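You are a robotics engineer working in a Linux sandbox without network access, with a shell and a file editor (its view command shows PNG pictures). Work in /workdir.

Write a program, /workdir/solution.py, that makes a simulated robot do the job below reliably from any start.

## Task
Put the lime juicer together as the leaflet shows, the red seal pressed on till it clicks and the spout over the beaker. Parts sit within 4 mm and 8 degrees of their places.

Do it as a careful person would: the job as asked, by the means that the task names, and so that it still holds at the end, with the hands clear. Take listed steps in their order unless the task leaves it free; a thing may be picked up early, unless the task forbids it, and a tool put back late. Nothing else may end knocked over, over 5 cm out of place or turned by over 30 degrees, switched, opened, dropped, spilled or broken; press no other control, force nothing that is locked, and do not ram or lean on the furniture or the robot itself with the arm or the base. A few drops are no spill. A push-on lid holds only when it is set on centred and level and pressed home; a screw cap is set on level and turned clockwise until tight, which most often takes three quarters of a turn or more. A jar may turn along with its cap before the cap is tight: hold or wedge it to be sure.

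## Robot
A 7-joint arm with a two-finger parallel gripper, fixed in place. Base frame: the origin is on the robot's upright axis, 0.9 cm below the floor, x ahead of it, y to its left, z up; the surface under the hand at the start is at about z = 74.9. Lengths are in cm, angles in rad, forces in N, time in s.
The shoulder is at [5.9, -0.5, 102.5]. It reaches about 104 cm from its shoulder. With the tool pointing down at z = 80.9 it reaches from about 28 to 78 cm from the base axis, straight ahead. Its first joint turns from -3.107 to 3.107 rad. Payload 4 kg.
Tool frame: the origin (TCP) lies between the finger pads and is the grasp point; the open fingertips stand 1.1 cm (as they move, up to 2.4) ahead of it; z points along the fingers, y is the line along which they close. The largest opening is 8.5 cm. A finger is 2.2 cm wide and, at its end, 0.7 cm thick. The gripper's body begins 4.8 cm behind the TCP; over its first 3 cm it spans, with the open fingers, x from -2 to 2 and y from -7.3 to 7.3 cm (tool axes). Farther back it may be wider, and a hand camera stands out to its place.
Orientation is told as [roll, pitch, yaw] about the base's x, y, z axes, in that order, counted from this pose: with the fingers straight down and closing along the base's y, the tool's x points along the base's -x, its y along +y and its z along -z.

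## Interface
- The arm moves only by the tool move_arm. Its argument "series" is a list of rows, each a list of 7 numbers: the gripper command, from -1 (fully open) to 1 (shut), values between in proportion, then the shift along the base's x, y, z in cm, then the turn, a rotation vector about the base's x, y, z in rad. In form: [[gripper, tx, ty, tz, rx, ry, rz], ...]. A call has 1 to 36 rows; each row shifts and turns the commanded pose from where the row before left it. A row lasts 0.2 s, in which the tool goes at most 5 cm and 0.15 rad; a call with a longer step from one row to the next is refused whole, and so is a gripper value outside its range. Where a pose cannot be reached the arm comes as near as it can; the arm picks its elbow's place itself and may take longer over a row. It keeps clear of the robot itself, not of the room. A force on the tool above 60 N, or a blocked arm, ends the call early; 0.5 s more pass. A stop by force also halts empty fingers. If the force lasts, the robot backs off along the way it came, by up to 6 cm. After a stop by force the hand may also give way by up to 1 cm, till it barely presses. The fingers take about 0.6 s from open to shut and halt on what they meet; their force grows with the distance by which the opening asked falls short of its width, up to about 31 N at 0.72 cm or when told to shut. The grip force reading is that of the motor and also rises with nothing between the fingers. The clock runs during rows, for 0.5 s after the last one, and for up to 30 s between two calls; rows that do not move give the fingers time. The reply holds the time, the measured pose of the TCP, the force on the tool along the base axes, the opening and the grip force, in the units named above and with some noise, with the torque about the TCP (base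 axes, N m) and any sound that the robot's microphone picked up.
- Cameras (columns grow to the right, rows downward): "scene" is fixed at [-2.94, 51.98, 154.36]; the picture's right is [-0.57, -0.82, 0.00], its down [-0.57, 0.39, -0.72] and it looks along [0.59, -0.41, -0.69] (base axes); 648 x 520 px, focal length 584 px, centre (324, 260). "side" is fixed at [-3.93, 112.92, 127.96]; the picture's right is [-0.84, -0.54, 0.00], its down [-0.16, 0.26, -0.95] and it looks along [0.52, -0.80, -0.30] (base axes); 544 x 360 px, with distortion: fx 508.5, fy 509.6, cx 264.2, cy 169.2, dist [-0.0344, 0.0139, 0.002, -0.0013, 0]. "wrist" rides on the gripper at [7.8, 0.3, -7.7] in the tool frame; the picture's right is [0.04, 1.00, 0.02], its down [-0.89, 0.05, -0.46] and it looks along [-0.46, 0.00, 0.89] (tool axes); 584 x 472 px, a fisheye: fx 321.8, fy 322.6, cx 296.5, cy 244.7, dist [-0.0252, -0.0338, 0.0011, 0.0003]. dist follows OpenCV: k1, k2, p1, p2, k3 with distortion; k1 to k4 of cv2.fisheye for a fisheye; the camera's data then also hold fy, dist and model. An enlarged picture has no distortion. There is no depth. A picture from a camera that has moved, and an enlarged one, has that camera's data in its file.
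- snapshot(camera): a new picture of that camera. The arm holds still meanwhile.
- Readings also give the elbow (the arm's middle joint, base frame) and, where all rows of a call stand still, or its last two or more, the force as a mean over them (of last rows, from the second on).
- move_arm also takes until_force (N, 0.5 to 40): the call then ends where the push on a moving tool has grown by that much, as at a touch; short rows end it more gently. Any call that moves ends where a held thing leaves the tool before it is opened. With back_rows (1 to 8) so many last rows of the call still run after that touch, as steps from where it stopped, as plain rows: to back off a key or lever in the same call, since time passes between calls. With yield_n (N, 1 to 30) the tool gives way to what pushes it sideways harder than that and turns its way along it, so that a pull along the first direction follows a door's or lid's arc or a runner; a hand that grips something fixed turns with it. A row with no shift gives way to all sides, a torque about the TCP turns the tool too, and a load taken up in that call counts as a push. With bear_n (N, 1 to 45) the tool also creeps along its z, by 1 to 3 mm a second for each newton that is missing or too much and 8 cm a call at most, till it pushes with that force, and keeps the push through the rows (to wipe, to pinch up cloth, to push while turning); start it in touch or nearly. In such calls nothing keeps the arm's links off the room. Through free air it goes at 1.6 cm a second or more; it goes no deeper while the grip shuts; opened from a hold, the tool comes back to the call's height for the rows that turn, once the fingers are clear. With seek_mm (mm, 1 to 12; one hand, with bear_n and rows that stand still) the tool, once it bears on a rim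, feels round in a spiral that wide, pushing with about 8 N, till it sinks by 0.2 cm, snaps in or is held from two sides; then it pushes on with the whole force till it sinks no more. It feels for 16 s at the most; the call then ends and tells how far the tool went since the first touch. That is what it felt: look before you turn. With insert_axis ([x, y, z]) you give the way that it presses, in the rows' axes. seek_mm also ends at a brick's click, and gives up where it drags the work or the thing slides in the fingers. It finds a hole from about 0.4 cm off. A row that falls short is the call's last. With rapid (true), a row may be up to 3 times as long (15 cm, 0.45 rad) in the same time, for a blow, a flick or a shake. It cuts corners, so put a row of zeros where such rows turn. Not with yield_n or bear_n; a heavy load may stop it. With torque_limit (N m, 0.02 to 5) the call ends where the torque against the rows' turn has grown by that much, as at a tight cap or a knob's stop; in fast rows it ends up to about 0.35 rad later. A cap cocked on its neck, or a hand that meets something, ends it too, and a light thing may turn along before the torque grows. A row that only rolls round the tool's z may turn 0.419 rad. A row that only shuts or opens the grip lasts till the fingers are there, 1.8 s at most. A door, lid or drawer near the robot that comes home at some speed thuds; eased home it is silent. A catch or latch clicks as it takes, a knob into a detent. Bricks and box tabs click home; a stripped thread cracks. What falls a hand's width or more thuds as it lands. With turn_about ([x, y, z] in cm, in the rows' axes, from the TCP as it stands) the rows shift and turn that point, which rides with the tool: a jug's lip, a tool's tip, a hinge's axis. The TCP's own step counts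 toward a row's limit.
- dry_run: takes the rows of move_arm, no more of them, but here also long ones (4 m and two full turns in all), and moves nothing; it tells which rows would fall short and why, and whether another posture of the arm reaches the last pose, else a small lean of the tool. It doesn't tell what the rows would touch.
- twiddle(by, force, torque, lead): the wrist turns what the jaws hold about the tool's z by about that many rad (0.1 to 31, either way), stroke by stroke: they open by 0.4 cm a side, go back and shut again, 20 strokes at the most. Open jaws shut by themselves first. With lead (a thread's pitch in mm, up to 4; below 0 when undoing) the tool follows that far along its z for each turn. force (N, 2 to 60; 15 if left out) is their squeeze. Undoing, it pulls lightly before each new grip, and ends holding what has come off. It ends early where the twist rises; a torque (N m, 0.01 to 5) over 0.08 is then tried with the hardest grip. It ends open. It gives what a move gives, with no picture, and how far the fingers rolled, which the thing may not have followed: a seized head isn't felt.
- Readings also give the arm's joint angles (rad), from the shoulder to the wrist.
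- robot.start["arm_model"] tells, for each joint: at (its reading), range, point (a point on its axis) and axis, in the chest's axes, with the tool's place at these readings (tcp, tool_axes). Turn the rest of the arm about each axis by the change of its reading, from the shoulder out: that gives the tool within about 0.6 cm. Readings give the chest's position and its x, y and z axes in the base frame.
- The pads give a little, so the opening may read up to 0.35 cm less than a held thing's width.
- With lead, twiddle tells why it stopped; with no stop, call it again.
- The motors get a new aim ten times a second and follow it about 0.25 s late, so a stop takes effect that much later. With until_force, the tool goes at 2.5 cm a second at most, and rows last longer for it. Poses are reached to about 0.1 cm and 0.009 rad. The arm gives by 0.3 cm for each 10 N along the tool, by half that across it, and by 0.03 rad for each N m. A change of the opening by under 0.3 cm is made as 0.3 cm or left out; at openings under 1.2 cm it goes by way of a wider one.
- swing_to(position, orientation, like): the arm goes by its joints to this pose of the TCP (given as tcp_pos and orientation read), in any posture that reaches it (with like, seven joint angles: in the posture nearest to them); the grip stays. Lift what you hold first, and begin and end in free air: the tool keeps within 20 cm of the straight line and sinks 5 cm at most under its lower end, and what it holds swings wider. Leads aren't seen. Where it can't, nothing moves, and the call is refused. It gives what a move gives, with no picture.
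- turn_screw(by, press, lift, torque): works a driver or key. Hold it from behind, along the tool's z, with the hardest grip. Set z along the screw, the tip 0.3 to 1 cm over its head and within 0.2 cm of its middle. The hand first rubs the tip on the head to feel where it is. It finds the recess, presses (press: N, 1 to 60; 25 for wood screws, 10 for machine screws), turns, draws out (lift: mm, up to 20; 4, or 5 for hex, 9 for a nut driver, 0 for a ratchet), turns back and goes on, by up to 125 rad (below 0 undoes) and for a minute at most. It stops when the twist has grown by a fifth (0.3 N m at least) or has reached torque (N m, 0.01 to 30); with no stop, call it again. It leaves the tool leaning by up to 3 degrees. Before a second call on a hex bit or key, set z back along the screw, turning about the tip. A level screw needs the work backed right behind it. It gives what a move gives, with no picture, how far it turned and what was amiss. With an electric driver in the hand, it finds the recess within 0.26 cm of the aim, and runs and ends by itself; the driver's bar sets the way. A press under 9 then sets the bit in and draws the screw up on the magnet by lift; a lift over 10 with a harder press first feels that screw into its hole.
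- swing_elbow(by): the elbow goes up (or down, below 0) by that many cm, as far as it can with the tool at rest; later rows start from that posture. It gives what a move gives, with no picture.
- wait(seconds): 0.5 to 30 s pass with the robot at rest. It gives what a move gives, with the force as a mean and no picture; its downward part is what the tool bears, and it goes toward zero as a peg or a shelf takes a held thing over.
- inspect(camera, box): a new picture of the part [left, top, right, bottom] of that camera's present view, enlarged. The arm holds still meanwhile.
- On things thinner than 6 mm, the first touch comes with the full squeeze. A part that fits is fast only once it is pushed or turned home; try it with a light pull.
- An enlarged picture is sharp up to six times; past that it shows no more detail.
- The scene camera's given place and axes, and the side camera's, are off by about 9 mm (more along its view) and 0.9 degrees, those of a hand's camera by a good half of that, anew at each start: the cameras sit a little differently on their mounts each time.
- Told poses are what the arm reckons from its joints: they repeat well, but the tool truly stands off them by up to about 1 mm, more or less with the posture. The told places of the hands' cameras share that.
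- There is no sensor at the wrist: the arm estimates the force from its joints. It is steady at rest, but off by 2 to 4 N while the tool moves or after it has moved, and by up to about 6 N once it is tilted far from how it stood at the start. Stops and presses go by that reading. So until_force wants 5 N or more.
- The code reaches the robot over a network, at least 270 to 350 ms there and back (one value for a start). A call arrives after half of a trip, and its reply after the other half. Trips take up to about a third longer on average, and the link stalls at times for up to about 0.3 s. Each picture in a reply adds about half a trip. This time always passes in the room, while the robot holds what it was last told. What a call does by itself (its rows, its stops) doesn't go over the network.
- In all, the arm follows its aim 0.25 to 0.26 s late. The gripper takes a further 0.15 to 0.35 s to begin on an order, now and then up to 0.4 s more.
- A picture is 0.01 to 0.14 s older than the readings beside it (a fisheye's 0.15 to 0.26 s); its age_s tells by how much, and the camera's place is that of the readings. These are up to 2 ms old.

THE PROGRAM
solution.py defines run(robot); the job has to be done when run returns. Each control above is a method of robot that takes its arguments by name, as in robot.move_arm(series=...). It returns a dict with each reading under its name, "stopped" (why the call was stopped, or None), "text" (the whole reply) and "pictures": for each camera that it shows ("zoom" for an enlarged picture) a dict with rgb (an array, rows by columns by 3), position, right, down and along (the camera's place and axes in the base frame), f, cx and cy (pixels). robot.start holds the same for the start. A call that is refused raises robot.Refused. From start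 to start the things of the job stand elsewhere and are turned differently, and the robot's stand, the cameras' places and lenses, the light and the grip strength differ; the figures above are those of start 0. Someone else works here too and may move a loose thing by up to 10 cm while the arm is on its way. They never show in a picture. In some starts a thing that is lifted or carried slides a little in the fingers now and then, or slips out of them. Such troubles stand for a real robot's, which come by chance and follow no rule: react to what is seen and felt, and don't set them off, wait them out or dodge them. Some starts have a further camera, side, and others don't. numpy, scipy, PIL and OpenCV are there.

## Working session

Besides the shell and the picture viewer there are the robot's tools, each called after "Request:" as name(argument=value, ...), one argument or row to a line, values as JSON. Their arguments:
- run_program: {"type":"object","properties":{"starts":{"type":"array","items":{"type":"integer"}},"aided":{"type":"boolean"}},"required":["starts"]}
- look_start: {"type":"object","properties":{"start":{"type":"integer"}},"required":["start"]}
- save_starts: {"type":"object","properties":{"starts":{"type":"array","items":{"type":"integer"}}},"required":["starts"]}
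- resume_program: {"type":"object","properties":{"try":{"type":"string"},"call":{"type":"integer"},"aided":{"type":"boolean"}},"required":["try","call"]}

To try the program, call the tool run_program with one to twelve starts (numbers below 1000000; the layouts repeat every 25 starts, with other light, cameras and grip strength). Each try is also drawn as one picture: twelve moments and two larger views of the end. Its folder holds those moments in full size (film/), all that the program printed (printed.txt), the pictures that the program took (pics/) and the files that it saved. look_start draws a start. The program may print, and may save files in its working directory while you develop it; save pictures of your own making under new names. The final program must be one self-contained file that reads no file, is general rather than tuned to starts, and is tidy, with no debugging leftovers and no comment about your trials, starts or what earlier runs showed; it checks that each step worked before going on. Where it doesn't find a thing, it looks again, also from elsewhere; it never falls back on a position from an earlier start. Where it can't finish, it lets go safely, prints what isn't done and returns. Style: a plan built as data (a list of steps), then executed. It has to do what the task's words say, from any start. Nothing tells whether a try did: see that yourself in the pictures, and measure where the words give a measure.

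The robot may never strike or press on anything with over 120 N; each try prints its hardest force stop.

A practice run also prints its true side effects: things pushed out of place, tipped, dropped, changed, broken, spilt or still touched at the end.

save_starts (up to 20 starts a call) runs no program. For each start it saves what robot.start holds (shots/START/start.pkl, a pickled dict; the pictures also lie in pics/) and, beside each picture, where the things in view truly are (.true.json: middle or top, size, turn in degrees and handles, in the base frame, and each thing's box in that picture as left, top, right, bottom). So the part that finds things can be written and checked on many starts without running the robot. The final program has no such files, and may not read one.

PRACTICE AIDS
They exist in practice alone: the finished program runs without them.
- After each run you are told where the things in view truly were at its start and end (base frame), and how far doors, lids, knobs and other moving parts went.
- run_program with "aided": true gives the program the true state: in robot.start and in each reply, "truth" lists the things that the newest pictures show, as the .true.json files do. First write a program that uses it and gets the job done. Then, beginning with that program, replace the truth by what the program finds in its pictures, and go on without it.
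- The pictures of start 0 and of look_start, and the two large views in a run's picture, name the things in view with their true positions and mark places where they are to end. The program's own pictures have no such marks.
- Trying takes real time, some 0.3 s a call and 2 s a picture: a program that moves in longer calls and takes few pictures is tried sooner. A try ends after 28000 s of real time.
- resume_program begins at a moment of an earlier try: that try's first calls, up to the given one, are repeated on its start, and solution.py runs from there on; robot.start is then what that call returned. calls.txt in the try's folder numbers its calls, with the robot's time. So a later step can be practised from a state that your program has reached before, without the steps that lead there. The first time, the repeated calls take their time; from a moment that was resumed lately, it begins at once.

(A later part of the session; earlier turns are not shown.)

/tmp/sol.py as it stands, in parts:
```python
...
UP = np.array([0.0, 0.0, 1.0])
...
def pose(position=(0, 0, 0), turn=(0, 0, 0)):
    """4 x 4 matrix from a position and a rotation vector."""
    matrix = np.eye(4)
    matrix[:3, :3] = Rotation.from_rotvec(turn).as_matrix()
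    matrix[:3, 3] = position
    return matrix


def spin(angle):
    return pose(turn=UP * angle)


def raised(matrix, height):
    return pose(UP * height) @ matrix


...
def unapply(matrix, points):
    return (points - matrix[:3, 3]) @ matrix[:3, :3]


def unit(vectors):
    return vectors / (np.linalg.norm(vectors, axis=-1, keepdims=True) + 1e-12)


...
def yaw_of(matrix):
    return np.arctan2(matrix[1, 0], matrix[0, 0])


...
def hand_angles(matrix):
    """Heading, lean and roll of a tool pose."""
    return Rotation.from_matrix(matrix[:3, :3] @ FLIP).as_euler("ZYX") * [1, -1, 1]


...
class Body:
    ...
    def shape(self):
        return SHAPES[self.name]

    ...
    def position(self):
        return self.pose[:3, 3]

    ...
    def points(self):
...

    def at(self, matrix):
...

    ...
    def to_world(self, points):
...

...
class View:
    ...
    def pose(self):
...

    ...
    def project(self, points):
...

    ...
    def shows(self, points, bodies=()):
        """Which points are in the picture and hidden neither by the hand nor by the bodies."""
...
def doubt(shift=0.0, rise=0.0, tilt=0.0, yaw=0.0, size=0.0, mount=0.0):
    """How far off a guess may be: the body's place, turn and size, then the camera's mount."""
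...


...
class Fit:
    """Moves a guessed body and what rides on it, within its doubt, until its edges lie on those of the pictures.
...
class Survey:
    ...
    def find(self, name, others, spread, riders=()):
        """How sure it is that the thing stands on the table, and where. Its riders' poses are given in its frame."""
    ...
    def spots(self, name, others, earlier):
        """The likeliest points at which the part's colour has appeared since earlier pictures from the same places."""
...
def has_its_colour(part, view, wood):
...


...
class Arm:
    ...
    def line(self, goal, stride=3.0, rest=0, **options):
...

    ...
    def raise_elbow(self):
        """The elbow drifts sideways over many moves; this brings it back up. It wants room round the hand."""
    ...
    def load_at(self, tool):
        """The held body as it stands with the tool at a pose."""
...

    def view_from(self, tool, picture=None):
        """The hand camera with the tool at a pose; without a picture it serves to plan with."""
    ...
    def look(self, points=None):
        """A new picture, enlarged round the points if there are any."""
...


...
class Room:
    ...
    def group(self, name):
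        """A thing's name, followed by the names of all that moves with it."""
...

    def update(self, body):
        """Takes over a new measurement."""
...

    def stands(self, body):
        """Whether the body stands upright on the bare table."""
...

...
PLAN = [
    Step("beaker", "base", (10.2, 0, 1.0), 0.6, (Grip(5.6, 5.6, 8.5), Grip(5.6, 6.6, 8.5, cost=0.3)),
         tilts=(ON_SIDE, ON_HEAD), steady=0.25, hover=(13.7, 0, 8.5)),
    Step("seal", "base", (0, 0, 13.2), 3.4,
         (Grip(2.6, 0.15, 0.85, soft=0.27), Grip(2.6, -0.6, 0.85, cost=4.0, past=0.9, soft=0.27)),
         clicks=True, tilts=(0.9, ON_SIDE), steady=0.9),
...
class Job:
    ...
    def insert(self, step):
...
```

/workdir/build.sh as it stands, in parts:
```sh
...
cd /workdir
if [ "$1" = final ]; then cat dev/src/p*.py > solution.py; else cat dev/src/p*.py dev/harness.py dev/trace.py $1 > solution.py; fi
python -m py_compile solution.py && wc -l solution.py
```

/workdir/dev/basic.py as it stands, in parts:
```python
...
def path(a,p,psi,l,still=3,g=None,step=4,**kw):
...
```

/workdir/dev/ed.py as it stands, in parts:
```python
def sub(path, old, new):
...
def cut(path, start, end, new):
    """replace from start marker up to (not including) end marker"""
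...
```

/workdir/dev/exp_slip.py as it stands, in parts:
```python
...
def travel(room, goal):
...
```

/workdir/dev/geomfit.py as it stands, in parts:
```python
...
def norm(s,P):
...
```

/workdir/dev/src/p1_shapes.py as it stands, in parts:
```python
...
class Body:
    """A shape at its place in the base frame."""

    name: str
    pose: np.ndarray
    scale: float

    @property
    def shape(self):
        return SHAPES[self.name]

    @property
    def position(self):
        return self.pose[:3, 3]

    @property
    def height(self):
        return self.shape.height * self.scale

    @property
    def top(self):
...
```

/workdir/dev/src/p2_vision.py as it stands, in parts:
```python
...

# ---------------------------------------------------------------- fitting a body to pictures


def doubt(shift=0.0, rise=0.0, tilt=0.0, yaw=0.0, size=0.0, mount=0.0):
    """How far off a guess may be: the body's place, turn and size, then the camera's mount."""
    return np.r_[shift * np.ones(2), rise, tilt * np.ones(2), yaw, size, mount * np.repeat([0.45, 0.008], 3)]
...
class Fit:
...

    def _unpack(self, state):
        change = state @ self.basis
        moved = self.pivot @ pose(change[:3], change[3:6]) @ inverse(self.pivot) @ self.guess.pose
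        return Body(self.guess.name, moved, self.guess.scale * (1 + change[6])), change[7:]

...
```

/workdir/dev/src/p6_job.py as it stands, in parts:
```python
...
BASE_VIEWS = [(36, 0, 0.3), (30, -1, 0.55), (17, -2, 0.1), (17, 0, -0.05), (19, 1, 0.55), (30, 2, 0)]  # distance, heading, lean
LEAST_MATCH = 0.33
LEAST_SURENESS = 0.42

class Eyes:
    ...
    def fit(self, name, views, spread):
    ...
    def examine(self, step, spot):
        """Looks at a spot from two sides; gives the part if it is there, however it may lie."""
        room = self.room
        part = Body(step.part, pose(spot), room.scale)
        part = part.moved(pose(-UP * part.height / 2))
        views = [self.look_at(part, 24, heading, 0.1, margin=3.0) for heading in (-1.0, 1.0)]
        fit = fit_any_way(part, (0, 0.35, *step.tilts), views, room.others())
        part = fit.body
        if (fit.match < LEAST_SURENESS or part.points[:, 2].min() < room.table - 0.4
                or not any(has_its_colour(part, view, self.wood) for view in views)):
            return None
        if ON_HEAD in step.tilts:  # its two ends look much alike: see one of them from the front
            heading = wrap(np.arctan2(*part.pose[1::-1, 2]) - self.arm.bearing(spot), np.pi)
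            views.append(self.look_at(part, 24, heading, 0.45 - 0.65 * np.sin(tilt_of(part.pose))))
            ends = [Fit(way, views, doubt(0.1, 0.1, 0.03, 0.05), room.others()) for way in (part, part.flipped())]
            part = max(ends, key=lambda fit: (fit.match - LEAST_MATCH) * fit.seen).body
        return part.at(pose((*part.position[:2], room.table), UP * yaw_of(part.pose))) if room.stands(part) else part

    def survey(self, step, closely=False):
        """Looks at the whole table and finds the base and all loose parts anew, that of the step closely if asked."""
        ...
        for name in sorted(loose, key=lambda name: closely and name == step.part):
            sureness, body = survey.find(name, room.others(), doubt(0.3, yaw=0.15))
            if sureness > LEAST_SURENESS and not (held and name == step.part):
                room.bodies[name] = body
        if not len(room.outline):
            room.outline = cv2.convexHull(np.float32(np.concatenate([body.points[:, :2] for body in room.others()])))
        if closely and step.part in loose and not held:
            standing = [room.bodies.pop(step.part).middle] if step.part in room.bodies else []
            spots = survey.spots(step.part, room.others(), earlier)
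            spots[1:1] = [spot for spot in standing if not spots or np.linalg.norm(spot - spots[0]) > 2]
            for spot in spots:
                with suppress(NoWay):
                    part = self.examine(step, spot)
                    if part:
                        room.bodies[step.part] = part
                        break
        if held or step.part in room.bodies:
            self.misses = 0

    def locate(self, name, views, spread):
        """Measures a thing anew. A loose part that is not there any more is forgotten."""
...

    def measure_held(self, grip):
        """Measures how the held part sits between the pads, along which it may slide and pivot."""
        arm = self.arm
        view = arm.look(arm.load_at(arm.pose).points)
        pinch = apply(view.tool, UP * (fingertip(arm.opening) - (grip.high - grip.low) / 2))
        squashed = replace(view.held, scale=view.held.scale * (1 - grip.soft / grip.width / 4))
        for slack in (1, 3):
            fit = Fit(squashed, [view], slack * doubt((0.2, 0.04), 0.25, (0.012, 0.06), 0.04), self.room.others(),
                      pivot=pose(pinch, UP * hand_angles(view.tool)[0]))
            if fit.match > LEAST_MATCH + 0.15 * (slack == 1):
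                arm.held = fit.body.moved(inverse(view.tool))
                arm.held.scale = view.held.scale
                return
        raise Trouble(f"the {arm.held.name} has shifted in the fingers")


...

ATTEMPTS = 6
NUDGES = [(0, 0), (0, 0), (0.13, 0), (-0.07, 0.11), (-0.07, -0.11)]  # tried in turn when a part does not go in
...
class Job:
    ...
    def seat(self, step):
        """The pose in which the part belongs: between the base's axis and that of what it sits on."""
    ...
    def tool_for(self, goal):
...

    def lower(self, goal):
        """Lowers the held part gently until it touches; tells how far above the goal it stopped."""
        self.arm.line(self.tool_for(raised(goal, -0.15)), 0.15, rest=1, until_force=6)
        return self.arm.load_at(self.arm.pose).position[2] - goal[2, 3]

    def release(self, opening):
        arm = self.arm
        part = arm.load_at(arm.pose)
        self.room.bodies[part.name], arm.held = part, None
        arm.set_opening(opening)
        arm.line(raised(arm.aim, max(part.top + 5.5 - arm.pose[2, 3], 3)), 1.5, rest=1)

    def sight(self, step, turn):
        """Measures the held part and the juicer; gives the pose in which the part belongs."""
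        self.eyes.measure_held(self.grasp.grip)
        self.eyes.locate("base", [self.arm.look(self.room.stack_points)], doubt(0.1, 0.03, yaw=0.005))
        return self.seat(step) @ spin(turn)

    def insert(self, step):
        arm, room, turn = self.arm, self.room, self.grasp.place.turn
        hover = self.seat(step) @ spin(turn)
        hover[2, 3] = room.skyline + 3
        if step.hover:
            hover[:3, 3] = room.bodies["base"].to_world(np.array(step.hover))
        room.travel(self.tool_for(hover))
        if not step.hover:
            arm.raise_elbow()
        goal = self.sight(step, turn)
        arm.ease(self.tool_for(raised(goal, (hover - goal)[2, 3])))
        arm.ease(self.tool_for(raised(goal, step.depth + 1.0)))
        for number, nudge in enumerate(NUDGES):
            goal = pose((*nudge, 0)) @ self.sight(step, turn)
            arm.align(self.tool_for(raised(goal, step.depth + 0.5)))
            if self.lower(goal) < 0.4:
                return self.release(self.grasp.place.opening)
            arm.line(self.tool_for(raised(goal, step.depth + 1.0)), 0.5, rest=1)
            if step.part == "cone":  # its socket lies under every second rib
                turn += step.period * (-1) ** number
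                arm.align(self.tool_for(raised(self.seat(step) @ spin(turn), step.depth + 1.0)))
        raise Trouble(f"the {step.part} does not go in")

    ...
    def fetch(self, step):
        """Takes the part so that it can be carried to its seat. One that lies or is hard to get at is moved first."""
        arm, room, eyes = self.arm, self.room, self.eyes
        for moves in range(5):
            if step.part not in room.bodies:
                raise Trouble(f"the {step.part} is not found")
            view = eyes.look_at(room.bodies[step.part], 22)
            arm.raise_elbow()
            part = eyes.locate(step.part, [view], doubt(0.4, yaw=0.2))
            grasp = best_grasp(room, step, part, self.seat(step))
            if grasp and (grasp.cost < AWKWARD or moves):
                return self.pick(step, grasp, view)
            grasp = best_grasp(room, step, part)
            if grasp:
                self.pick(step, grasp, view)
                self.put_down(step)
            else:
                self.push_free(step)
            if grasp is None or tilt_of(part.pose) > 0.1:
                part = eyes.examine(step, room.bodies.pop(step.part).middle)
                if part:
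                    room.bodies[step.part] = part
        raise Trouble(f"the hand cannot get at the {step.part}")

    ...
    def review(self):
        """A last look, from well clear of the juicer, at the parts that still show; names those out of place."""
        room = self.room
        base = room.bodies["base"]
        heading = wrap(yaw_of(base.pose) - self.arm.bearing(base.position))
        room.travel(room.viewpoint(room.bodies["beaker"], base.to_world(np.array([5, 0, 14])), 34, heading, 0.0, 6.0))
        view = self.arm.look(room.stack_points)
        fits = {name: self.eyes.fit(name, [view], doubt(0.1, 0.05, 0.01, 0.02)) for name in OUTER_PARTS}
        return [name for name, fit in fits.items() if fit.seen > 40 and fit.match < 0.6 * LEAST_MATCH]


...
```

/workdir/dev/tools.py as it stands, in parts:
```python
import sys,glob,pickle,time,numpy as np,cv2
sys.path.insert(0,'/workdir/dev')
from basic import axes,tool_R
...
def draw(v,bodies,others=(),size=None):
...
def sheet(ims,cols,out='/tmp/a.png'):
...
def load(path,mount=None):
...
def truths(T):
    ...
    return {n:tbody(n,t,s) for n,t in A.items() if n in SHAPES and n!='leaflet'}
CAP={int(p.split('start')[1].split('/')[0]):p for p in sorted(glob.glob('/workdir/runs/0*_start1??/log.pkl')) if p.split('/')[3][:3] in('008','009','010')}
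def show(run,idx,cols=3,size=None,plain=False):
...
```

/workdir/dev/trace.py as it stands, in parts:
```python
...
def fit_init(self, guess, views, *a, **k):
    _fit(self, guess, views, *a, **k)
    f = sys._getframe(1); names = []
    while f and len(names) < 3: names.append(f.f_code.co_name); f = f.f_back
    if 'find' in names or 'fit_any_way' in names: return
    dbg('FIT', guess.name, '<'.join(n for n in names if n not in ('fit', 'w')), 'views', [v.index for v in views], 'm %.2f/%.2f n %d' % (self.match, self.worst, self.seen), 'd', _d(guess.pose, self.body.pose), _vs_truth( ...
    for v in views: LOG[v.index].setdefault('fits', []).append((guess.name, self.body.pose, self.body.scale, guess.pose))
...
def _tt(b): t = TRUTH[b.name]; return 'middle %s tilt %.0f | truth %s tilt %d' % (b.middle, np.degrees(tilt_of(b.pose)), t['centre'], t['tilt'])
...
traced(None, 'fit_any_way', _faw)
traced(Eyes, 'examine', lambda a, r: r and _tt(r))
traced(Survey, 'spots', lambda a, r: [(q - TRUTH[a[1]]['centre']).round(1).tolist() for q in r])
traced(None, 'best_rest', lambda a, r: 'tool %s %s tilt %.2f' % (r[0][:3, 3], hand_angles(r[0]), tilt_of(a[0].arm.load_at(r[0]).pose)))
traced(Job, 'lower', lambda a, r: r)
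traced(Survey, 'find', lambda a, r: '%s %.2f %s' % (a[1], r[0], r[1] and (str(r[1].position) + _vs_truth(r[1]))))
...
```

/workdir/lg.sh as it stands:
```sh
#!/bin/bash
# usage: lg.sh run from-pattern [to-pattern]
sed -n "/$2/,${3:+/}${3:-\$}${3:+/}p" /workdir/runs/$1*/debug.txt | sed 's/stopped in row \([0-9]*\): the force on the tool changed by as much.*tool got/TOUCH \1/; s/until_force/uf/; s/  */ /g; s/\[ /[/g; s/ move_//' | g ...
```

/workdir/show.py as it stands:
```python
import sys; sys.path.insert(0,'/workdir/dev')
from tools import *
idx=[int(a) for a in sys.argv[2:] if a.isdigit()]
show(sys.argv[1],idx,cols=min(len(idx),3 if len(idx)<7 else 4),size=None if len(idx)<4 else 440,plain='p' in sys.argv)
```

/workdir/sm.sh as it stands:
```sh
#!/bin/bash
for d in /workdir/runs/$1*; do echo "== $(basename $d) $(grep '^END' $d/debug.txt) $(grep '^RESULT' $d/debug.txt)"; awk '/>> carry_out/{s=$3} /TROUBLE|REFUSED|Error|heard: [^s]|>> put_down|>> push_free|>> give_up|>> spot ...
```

```bash
cd /workdir && grep "best_grasp" runs/019_start121/debug.txt | sed -n '4,6p' | sed 's/Grip(width=\([0-9.]*\).*)/\1/'; W=170 ./lg.sh 019_start121 'insert bowl' 'does not go' | head -32 | sed 's/<sight<insert//'
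```

```text
>> best_grasp cost 0.98 3.7 lean -0.00 pick [0.49 0.   5.6 ] place [0.49 0.   5.6 ]
>> best_grasp cost 0.87 3.7 lean -0.00 pick [0.41 0.   5.6 ] place [0.46 0.   5.6 ]
>> best_grasp cost 0.99 0.25 lean -0.00 pick [0.45 5.76 2.2 ] place [0.54 4.19 2.2 ]
>> insert bowl cpu 27
 #105 27 t 218.2 [68.81 -6.03 95.58] F [1.9 -0.6 -2. ] w 3.56 58.9 q3 -0.044
FIT bowl measure_held views [34] m 0.55/0.56 n 240 d [-0.04 0.01 -0.02] rot [-0.1 0.3 -0.8] | vs truth [-0.04 0.01 0.04] yaw -12.6
FIT base locate<sight views [35] m 0.63/0.63 n 262 d [0.02 -0.01 0. ] rot [0. 0. -0.] | vs truth [-0.02 -0.05 0.07] yaw 0.2
 #108 1 {'uf': 9} t 220.7 [68.89 -6.1 95.51] F [0.5 -1.5 0. ] w 3.56 59.1 q3 -0.047
 #109 5 {'uf': 9} t 223.2 [68.84 -6.06 91.18] F [2.6 0.7 -1.7] w 3.56 59.1 q3 -0.049
FIT bowl measure_held views [36] m 0.52/0.52 n 239 d [-0.01 0.01 -0.01] rot [0.1 0.1 -0.8] | vs truth [-0.01 0.02 0.11] yaw -13.4
FIT base locate<sight views [37] m 0.64/0.65 n 261 d [-0.01 0.01 0.01] rot [0. 0. 0.] | vs truth [-0.04 -0.04 0.08] yaw 0.2
 #112 2 t 225.8 [68.89 -6.07 90.75] F [1.4 1.1 -1.6] w 3.56 58.6 q3 -0.052
 #113 20 {'uf': 6} t 229.8 [68.89 -6.08 89.02] F [2.5 0.6 -1.1] w 3.56 59.0 q3 -0.054 TOUCH 16
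>> lower 0.9693431668139993
 #114 6 t 231.8 [68.84 -6.12 91.33] F [2.7 -0.5 -3.2] w 3.56 58.5 q3 -0.054
FIT bowl measure_held views [38] m 0.53/0.54 n 242 d [0.04 0.03 0.01] rot [1.5 -1.7 0.3] | vs truth [0.06 0.14 0.27] yaw -14.3
FIT base locate<sight views [39] m 0.63/0.64 n 256 d [-0.01 -0.01 -0. ] rot [0. 0. 0.] | vs truth [-0.04 -0.05 0.07] yaw 0.2
 #117 2 t 234.6 [68.81 -6. 90.75] F [2.3 -0.1 -2.5] w 3.56 59.2 q3 -0.038
 #118 21 {'uf': 6} t 238.4 [68.88 -5.96 89.22] F [0.9 -0.1 0.8] w 3.56 58.2 q3 -0.04 TOUCH 15
>> lower 1.1812928748477276
 #119 6 t 240.4 [68.86 -6.11 91.27] F [3.3 0.8 -1.6] w 3.56 58.3 q3 -0.038
FIT bowl measure_held views [40] m 0.53/0.54 n 243 d [-0. 0.01 -0. ] rot [0.3 -0.1 0.1] | vs truth [0.01 0.05 -0.02] yaw -13.5
FIT base locate<sight views [41] m 0.65/0.66 n 263 d [0. -0.01 -0.01] rot [0. 0. -0.] | vs truth [-0.04 -0.06 0.07] yaw 0.2
 #122 2 t 243.1 [69.02 -6.04 90.68] F [2.5 1.1 -0.4] w 3.56 58.4 q3 -0.033
 #123 20 {'uf': 6} t 246.8 [69.05 -6.05 89.2 ] F [3.2 1.3 -1.3] w 3.56 58.7 q3 -0.037 TOUCH 14
>> lower 1.1678900749516572
 #124 6 t 248.8 [68.97 -6.03 91.35] F [1.8 0.7 -1.5] w 3.56 59.0 q3 -0.035
FIT bowl measure_held views [42] m 0.55/0.56 n 242 d [0.02 0.01 0. ] rot [0.6 -0.7 0.5] | vs truth [0.01 0.03 0.08] yaw -14.0
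FIT base locate<sight views [43] m 0.65/0.66 n 263 d [-0. 0.02 -0. ] rot [0. 0. -0.] | vs truth [-0.04 -0.04 0.06] yaw 0.2
 #127 2 t 251.4 [68.86 -5.88 90.75] F [1.1 -0.3 -2. ] w 3.56 59.1 q3 -0.026
 #128 21 {'uf': 6} t 255.1 [68.9 -5.94 89.28] F [2.2 -0.8 0.8] w 3.56 58.7 q3 -0.028 TOUCH 15
>> lower 1.2559965960053603
 #129 5 t 257.0 [68.81 -5.84 91.18] F [3. 1.1 -1.2] w 3.56 58.7 q3 -0.03
FIT bowl measure_held views [44] m 0.52/0.53 n 245 d [0. 0. 0.01] rot [0.1 -0.1 1.4] | vs truth [-0.07 0.08 0.05] yaw -12.5
FIT base locate<sight views [45] m 0.66/0.66 n 278 d [-0.01 -0.02 0. ] rot [0. 0. -0.] | vs truth [-0.05 -0.06 0.07] yaw 0.2
```

```bash
cd /workdir && grep "FIT bowl\|find bowl" runs/019_start121/debug.txt | head -5 | sed 's/  */ /g' | cut -c1-200; python show.py 019_start121 31 33 36; for d in runs/019* runs/016*; do echo -n "$(grep 'find bowl' $d/debug.txt | head -1 | sed 's/.*yaw//')/$(grep 'FIT bowl locate<fetch' $d/debug.txt | head -1 | sed 's/.*yaw //') "; done
```

```text
>> find bowl 0.67 [ 58.59 -41.16 73.19] | vs truth [-0.01 -0.04 0.09] yaw -13.0
FIT bowl locate<fetch views [31] m 0.57/0.58 n 382 d [-0.03 0.04 0. ] rot [0. 0. 0.9] | vs truth [-0.04 0.01 0.09] yaw -12.1
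FIT bowl locate<pick views [31, 32] m 0.56/0.55 n 753 d [ 0. -0. -0.03] rot [ 0. 0. -0.1] | vs truth [-0.04 0. 0.06] yaw -12.2
FIT bowl locate<pick views [33] m 0.52/0.53 n 292 d [ 0.01 -0.05 0. ] rot [0. 0. 0.1] | vs truth [-0.03 -0.04 0.06] yaw -12.1
FIT bowl measure_held<sight<insert views [34] m 0.55/0.56 n 240 d [-0.04 0.01 -0.02] rot [-0.1 0.3 -0.8] | vs truth [-0.04 0.01 0.04] yaw -12.6
 -1.9/-0.0  -2.0/-0.4  0.3/-0.3  -0.5/0.0  0.5/0.3  -1.5/0.2  -0.7/-0.1  1.4/0.7  -1.7/-0.6  -1.3/0.0  6.1/0.3  -13.0/-12.1  0.2/0.3  0.5/0.3  -1.8/-0.5  0.5/-0.3  -1.7/  1.3/-0.3  0.9/0.3  -1.3/-0.3  -0.2/0.3  -1.8/0.0 
```

View /tmp/a.png

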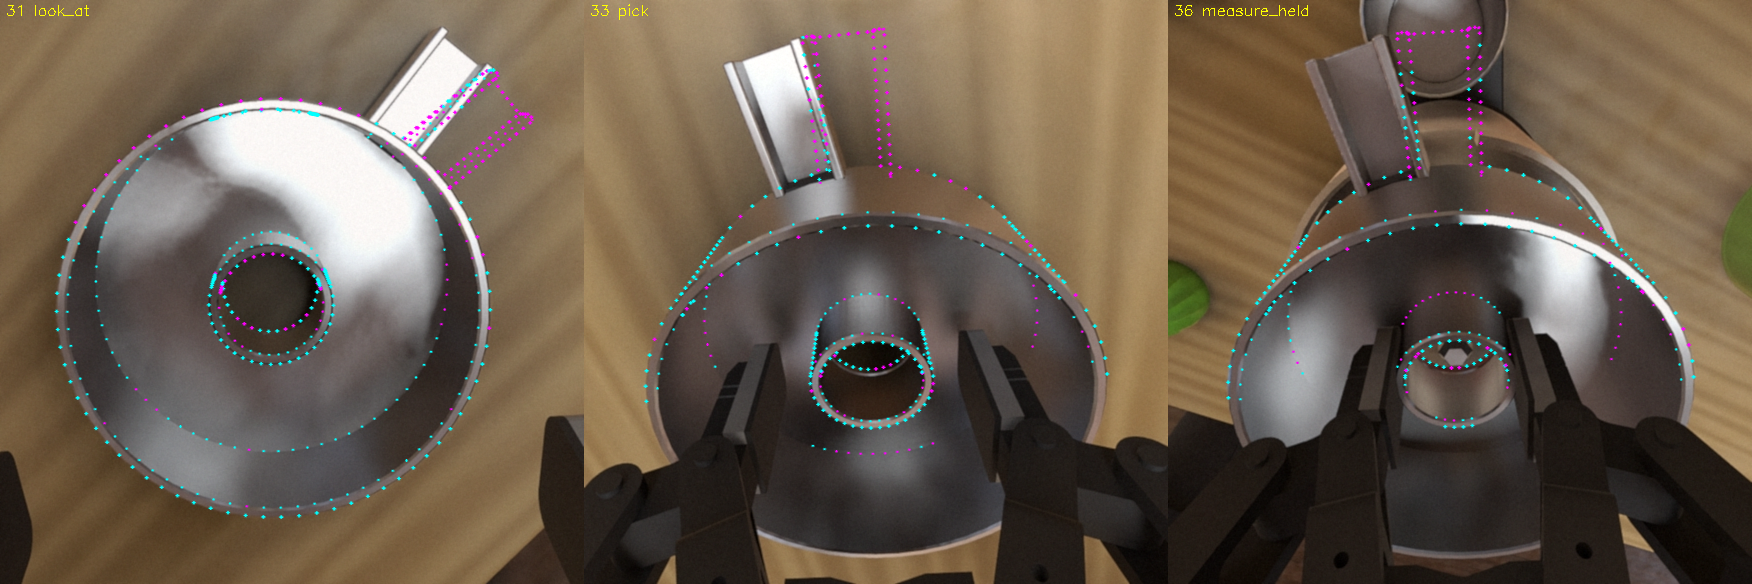

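```bash
cd /workdir && cat > /tmp/e.py <<'EOF'
import sys,re; sys.path.insert(0,'/workdir/dev')
from tools import *
ims=[]
for d in sorted(glob.glob('/workdir/runs/01[69]*')):
    t=open(d+'/debug.txt').read()
    if '>> insert seal' not in t: continue
    s=t[t.index('>> insert seal'):]; l=[x for x in s.split('\n') if 'FIT seal measure' in x][0]; i=int(re.search(r'views \[(\d+)',l).group(1))
    w=re.search(r' w ([\d.]+) ([\d.]+)',s).groups()
    V,L=load(d+'/log.pkl'); v=V[i]; v.mount=L['views'][-1]['mount']
    f=Fit(v.held,[v],doubt((.05,.03),.01,(.012,.03),0,.03),pivot=pose(v.held.middle,UP*hand_angles(v.tool)[0]))
    print(d[-12:],'width %.2f'%(2.6*v.held.scale),w,'ratio %.3f'%(float(w[0])/2.6/v.held.scale),'fit scale %.3f m %.2f'%(f.body.scale/v.held.scale,f.match),unapply(v.tool,f.body.position)-unapply(v.tool,v.held.position),re.sub(' +',' ',l[l.index(' d ['):l.index(' rot')]))
    if d[-3:] in('120','104','100'): c=v.project(f.body.middle).astype(int); ims.append(cv2.resize(draw(v,[f.body])[c[1]-100:c[1]+100,c[0]-100:c[0]+100],(500,500)))
sheet(ims,3)
EOF
python /tmp/e.py
```

```text
016_start100 width 2.57 ('2.43', '4.8') ratio 0.946 fit scale 0.978 m 0.70 [0.017 0.033 0.001]  d [-0.01 -0.04 -0.02]
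016_start101 width 2.51 ('2.32', '1.8') ratio 0.925 fit scale 0.976 m 0.69 [ 0.015  0.012 -0.   ]  d [-0. -0.01 -0.02]
016_start102 width 2.51 ('2.37', '8.4') ratio 0.945 fit scale 0.984 m 0.75 [-0.025 -0.015 -0.002]  d [0.01 0.02 0.04]
016_start103 width 2.45 ('2.32', '6.0') ratio 0.947 fit scale 0.983 m 0.68 [0.001 0.004 0.   ]  d [ 0.02 -0.01 0.04]
016_start106 width 2.51 ('2.46', '6.3') ratio 0.979 fit scale 0.988 m 0.75 [0.008 0.026 0.   ]  d [ 0.09 -0.02 0.11]
016_start107 width 2.60 ('2.53', '3.3') ratio 0.973 fit scale 0.993 m 0.63 [0.002 0.048 0.001]  d [ 0.1 -0.06 0.15]
016_start108 width 2.46 ('2.29', '5.4') ratio 0.929 fit scale 0.980 m 0.62 [0.012 0.006 0.001]  d [ 0. -0.01 -0.01]
016_start109 width 2.60 ('2.49', '5.8') ratio 0.958 fit scale 0.981 m 0.66 [-0.06  -0.011 -0.006]  d [-0.04 0.04 0.02]
016_start110 width 2.47 ('2.38', '2.9') ratio 0.963 fit scale 0.979 m 0.71 [-0.047  0.007 -0.001]  d [-0.05 0.02 -0. ]
019_start104 width 2.58 ('2.4', '3.0') ratio 0.930 fit scale 0.984 m 0.55 [-0.028  0.035 -0.001]  d [-0.08 -0.03 -0.03]
019_start105 width 2.47 ('2.04', '0.1') ratio 0.827 fit scale 0.980 m 0.52 [ 0.005 -0.002  0.001]  d [-0.01 0.01 -0.02]
019_start111 width 2.61 ('2.4', '2.3') ratio 0.921 fit scale 0.986 m 0.61 [0.037 0.022 0.002]  d [ 0.04 -0.03 0.01]
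019_start112 width 2.60 ('2.5', '6.1') ratio 0.960 fit scale 0.981 m 0.70 [0.017 0.015 0.001]  d [ 0.05 -0.01 0.04]
019_start114 width 2.51 ('2.4', '7.5') ratio 0.957 fit scale 0.982 m 0.61 [-0.02  -0.026 -0.003]  d [-0.02 0.04 0.01]
019_start115 width 2.44 ('2.3', '3.3') ratio 0.944 fit scale 1.000 m 0.65 [-0.014  0.002 -0.01 ]  d [-0.01 0.02 0.08]
019_start116 width 2.49 ('2.12', '3.3') ratio 0.853 fit scale 0.991 m 0.44 [-0.029 -0.002 -0.003]  d [0.01 0. 0.07]
019_start117 width 2.46 ('2.24', '9.2') ratio 0.912 fit scale 0.987 m 0.59 [ 0.041 -0.002  0.007]  d [0.04 0.01 0.01]
019_start118 width 2.64 ('2.4', '2.3') ratio 0.908 fit scale 0.989 m 0.61 [-0.046 -0.017 -0.001]  d [-0.03 0.03 0.03]
019_start119 width 2.51 ('2.16', '6.7') ratio 0.859 fit scale 0.991 m 0.49 [0.002 0.    0.   ]  d [ 0.01 -0.01 0.03]
019_start120 width 2.41 ('2.37', '7.3') ratio 0.982 fit scale 0.989 m 0.69 [ 0.008 -0.022  0.001]  d [0.09 0.01 0.12]
019_start121 width 2.56 ('2.38', '1.4') ratio 0.929 fit scale 0.980 m 0.59 [-0.016 -0.009 -0.   ]  d [-0.04 0.02 -0.02]
```

View /tmp/a.png

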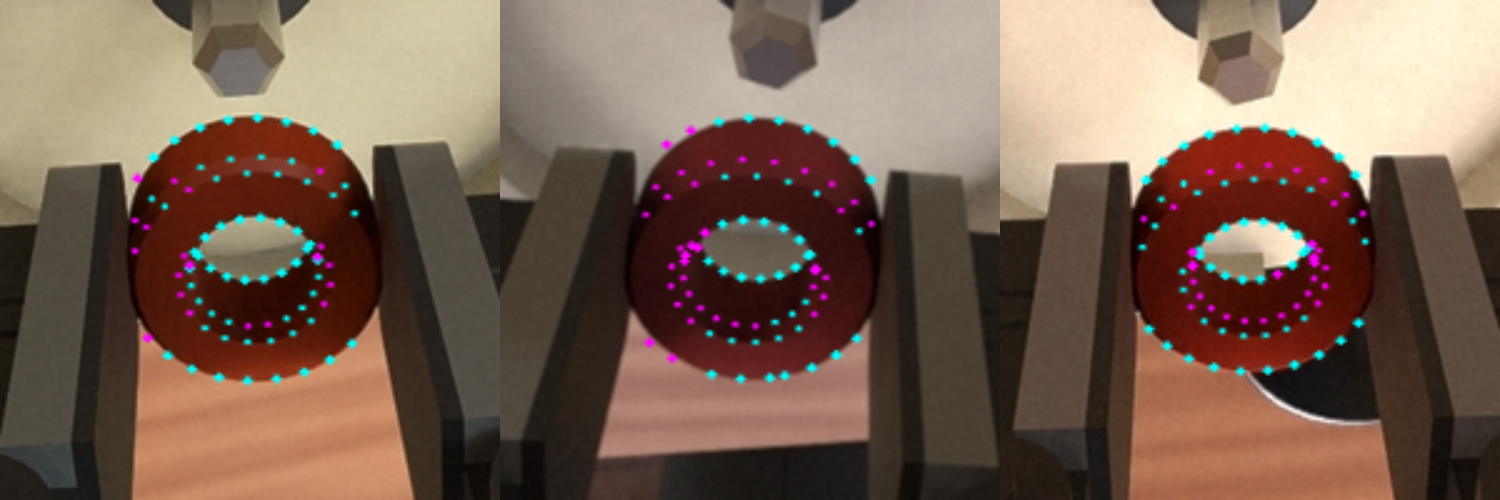

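```bash
cd /workdir && cat > /tmp/e.py <<'EOF'
import sys,re; sys.path.insert(0,'/workdir/dev')
from tools import *
for d in sorted(glob.glob('/workdir/runs/019*')):
    V,L=load(d+'/log.pkl'); t=open(d+'/debug.txt').read(); out={}
    for m in re.finditer(r'FIT base locate<sight views \[(\d+)\] m ([\d.]+)/[\d.]+ n (\d+).*vs truth \[(.*)\]',t):
        v=V[int(m.group(1))]; v.mount=L['views'][-1]['mount']; T=truths(v.truth); names=['base']+[s.part for s in PLAN]; names=names[:names.index(v.held.name)]
        e=np.array(m.group(4).split(),float)
        out[v.held.name]='%s %.2f:%s:%.2f'%(v.held.name[:3],v.shows(np.concatenate([T[n].points for n in names])).mean(),m.group(3),np.hypot(*e[:2]))
    print(d[-3:],' '.join(out.values()))
EOF
python /tmp/e.py
```

```text
104 bea 0.18:139:0.07 sea 0.91:547:0.08 bow 0.17:115:0.06 sie 0.22:298:0.09 cou 0.84:792:0.09 con 0.53:315:0.14 gua 0.96:908:0.07 lid 0.21:397:0.08
105 bea 0.17:131:0.11 sea 0.90:624:0.11 bow 0.49:383:0.13 sie 0.56:574:0.13 cou 0.86:915:0.11 con 0.72:846:0.12 gua 0.97:832:0.11 lid 0.36:625:0.09
111 bea 0.19:157:0.16 sea 0.91:499:0.09 bow 0.16:188:0.07 sie 0.57:562:0.08 cou 0.87:829:0.08 con 0.72:542:0.06 gua 0.98:927:0.07 lid 0.23:482:0.06
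112 bea 0.19:148:0.08 sea 0.91:623:0.04 bow 0.54:392:0.03 sie 0.57:469:0.03 cou 0.86:909:0.03 con 0.70:753:0.03 gua 0.97:897:0.08 lid 0.37:635:0.04
114 bea 0.65:201:0.11 sea 0.58:238:0.06 bow 0.34:225:0.03 sie 0.08:109:0.08 cou 0.50:407:0.07 con 0.55:457:0.08 gua 0.91:880:0.10 lid 0.00:0:0.07
115 bea 0.19:147:0.11 sea 0.65:281:0.03 bow 0.50:381:0.05 sie 0.26:359:0.05 cou 0.87:853:0.05 con 0.51:516:0.08 gua 0.95:922:0.10 lid 0.20:407:0.04
116 bea 0.65:199:0.07 sea 0.56:336:0.02 bow 0.53:378:0.06 sie 0.15:254:0.05 cou 0.71:622:0.06 con 0.43:510:0.07 gua 0.91:652:0.05 lid 0.13:331:0.04
117 bea 0.64:399:0.08 sea 0.84:399:0.08 bow 0.31:188:0.09
118 bea 0.18:140:0.04 sea 0.89:610:0.10 bow 0.53:424:0.13 sie 0.53:548:0.14 cou 0.82:858:0.12 con 0.67:709:0.09 gua 0.97:880:0.04 lid 0.33:557:0.02
119 bea 0.22:162:0.05 sea 0.90:474:0.00 bow 0.52:380:0.04 sie 0.18:289:0.05 cou 0.85:827:0.03 con 0.66:754:0.04 gua 0.96:636:0.06 lid 0.08:182:0.01
120 bea 0.73:258:0.09 sea 0.61:355:0.06 bow 0.10:66:0.08 sie 0.19:307:0.05 cou 0.68:630:0.07 con 0.40:512:0.06 gua 0.88:649:0.06 lid 0.15:365:0.05
121 bea 0.18:127:0.09 sea 0.91:641:0.06 bow 0.53:383:0.07 sie 0.58:474:0.07 cou 0.85:912:0.06 con 0.67:801:0.06 gua 0.89:822:0.06 lid 0.35:618:0.08
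```

```bash
cd /workdir && python - <<'EOF'
import sys; sys.path.insert(0,'dev')
from ed import *
sub(p6,'(1 - grip.soft / grip.width / 4)','(1 - grip.soft / grip.width / 7)')
cut(p6,'    def lower(self, goal):','    def release(','''    def lower(self, goal):
        """Lowers the held part gently, giving way where it rubs; tells how far above the goal it came to a stop."""
        arm = self.arm
        idle, left = arm.force, arm.load_at(arm.pose).position[2] - goal[2, 3]
        for _ in range(5):
            arm.line(raised(arm.aim, -left - 0.15), 0.15, rest=1, until_force=6)
            before, left = left, arm.load_at(arm.pose).position[2] - goal[2, 3]
            if left < 0.25 or left > before - 0.25:
                break
            arm.line(pose(0.025 * (arm.force - idle) * [1, 1, 0]) @ arm.aim)
        return left

''')
cut(p6,'    def sight(self, step, turn):','''        goal = self.sight(step, turn)
        arm.ease''','''    def juicer_in_sight(self, tool):
        """The share of the juicer that the camera sees past the held part."""
        return self.arm.view_from(tool).shows(self.room.stack_points).mean()

    def sight(self, step, turn):
        """Measures the held part and, unless that hides it, the juicer; gives the pose in which the part belongs."""
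        self.eyes.measure_held(self.grasp.grip)
        if self.juicer_in_sight(self.arm.pose) > 0.12:
            self.eyes.locate("base", [self.arm.look(self.room.stack_points)], doubt(0.1, 0.03, yaw=0.005))
        return self.seat(step) @ spin(turn)

    def insert(self, step):
        arm, room, turn = self.arm, self.room, self.grasp.place.turn
        hover = self.seat(step) @ spin(turn)
        hover[2, 3] = room.skyline + 3
        if step.hover:
            hover[:3, 3] = room.bodies["base"].to_world(np.array(step.hover))
        elif self.juicer_in_sight(self.tool_for(hover)) < 0.15:
            hover[:2, 3] -= 5 * unit(self.tool_for(hover)[:2, 0])
        room.travel(self.tool_for(hover))
        if not step.hover:
            arm.raise_elbow()
''')
sub(p6,'34, heading, 0.0, 6.0))','34, heading, 0.0))')
sub(p6,'''    def measure_held(self, grip):''','''    def find_turn(self, name, view):
        """Tries a located part every way round, since one flat, rib or wall looks much like the next."""
        part, others = self.room.bodies[name], self.room.others(name)
        fits = [Fit(part.at(part.pose @ spin(turn)), [view], doubt(0.08, yaw=0.06), others)
                for turn in np.arange(0, part.shape.repeat + 0.01, 0.13)]
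        self.room.update(max(fits, key=lambda fit: fit.evidence).body)
        return self.room.bodies[name]

    def measure_held(self, grip):''')
sub(p6,'''            part = eyes.locate(step.part, [view], doubt(0.4, yaw=0.2))
''','''            eyes.locate(step.part, [view], doubt(0.4, yaw=0.2))
            part = eyes.find_turn(step.part, view)
''')
sub(p6,'''max(ends, key=lambda fit: (fit.match - LEAST_MATCH) * fit.seen).body''','''max(ends, key=lambda fit: fit.evidence).body''')
sub(p2,'''    def _unpack(self, state):''','''    @property
    def evidence(self):
        """Grows with each edge sample that is borne out and shrinks with each that is not."""
        return (self.match - LEAST_MATCH) * self.seen

    def _unpack(self, state):''')
sub(p6,'LEAST_MATCH = 0.33\n','')
sub(p2,'''# ---------------------------------------------------------------- fitting a body to pictures

''','''# ---------------------------------------------------------------- fitting a body to pictures

LEAST_MATCH = 0.33

''')
# best of candidates
sub(p6,'''        """Looks at a spot from two sides; gives the part if it is there, however it may lie."""''','''        """Looks at a spot from two sides; tells how sure it is that the part is there, and how it lies."""''')
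sub(p6,'''        if (fit.match < LEAST_SURENESS or part.points[:, 2].min() < room.table - 0.4
                or not any(has_its_colour(part, view, self.wood) for view in views)):
            return None
''','''        if (fit.match < LEAST_SURENESS or part.points[:, 2].min() < room.table - 0.4
                or not any(has_its_colour(part, view, self.wood) for view in views)):
            return 0.0, None
''')
sub(p6,'''        return part.at(pose((*part.position[:2], room.table), UP * yaw_of(part.pose))) if room.stands(part) else part
''','''        if room.stands(part):
            part = part.at(pose((*part.position[:2], room.table), UP * yaw_of(part.pose)))
        return fit.match, part

    def search(self, step, spots):
        """Finds the part at the spot where it shows best. One that stands on the table ends the search."""
        finds = [(0.0, None)]
        for spot in spots:
            with suppress(NoWay):
                finds.append(self.examine(step, spot))
            sureness, part = finds[-1]
            if sureness > 0.65 or (sureness > 0.5 and self.room.stands(part)):
                break
        sureness, part = max(finds, key=lambda find: find[0])
        if part:
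            self.room.bodies[step.part] = part
''')
cut(p6,'''            spots = survey.spots(step.part, room.others(), earlier)''','''        if held or step.part in room.bodies:''','''            spots = survey.spots(step.part, room.others(), earlier)
            self.search(step, standing + [spot for spot in spots
                                          if not standing or np.linalg.norm(spot - standing[0]) > 2])
''')
sub(p6,'''                part = eyes.examine(step, room.bodies.pop(step.part).middle)
                if part:
                    room.bodies[step.part] = part
''','''                eyes.search(step, [room.bodies.pop(step.part).middle])
''')
sub(p6,'ATTEMPTS = 6','ATTEMPTS = 8')
sub('dev/trace.py',"lambda a, r: r and _tt(r))","lambda a, r: r[1] and _tt(r[1]))")
EOF
sed -i 's/^ATTEMPTS = 6$//' dev/exp_slip.py; sed -i "s/if 'find' in names or/if 'find' in names or 'find_turn' in names or/" dev/trace.py; sed -i "s/^traced(Job, 'lower'/traced(Eyes, 'find_turn', lambda a, r: _vs_truth(r))\ntraced(Job, 'lower'/" dev/trace.py
sed -i 's/|>> spots|>> fit_any|>> examine|>> best_rest/|>> fit_any/' sm.sh; ./build.sh; sed -n '/def survey/,/def locate/p' dev/src/p6_job.py
```

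```text
1951 solution.py
    def survey(self, step, closely=False):
        """Looks at the whole table and finds the base and all loose parts anew, that of the step closely if asked."""
        room, held = self.room, self.arm.held
        aside = (0, 0.17, -0.17)[self.misses % 3]
        survey = Survey(self.overview(aside), room)
        earlier, self.wood = self.first_views.setdefault(aside, survey.views), survey.wood
        self.misses += 1
        loose = [name for name in MARKS if name not in room.stack and not room.is_on_stack(name)]
        for name in loose:
            room.bodies.pop(name, None)
        if not self.calibrated or self.fit("base", survey.views, doubt(0.1, yaw=0.01)).match < LEAST_MATCH:
            self.find_base(survey)
        for name in sorted(loose, key=lambda name: closely and name == step.part):
            sureness, body = survey.find(name, room.others(), doubt(0.3, yaw=0.15))
            if sureness > LEAST_SURENESS and not (held and name == step.part):
                room.bodies[name] = body
        if not len(room.outline):
            room.outline = cv2.convexHull(np.float32(np.concatenate([body.points[:, :2] for body in room.others()])))
        if closely and step.part in loose and not held:
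            standing = [room.bodies.pop(step.part).middle] if step.part in room.bodies else []
            spots = survey.spots(step.part, room.others(), earlier)
            self.search(step, standing + [spot for spot in spots
                                          if not standing or np.linalg.norm(spot - standing[0]) > 2])
        if held or step.part in room.bodies:
            self.misses = 0

    def locate(self, name, views, spread):
```

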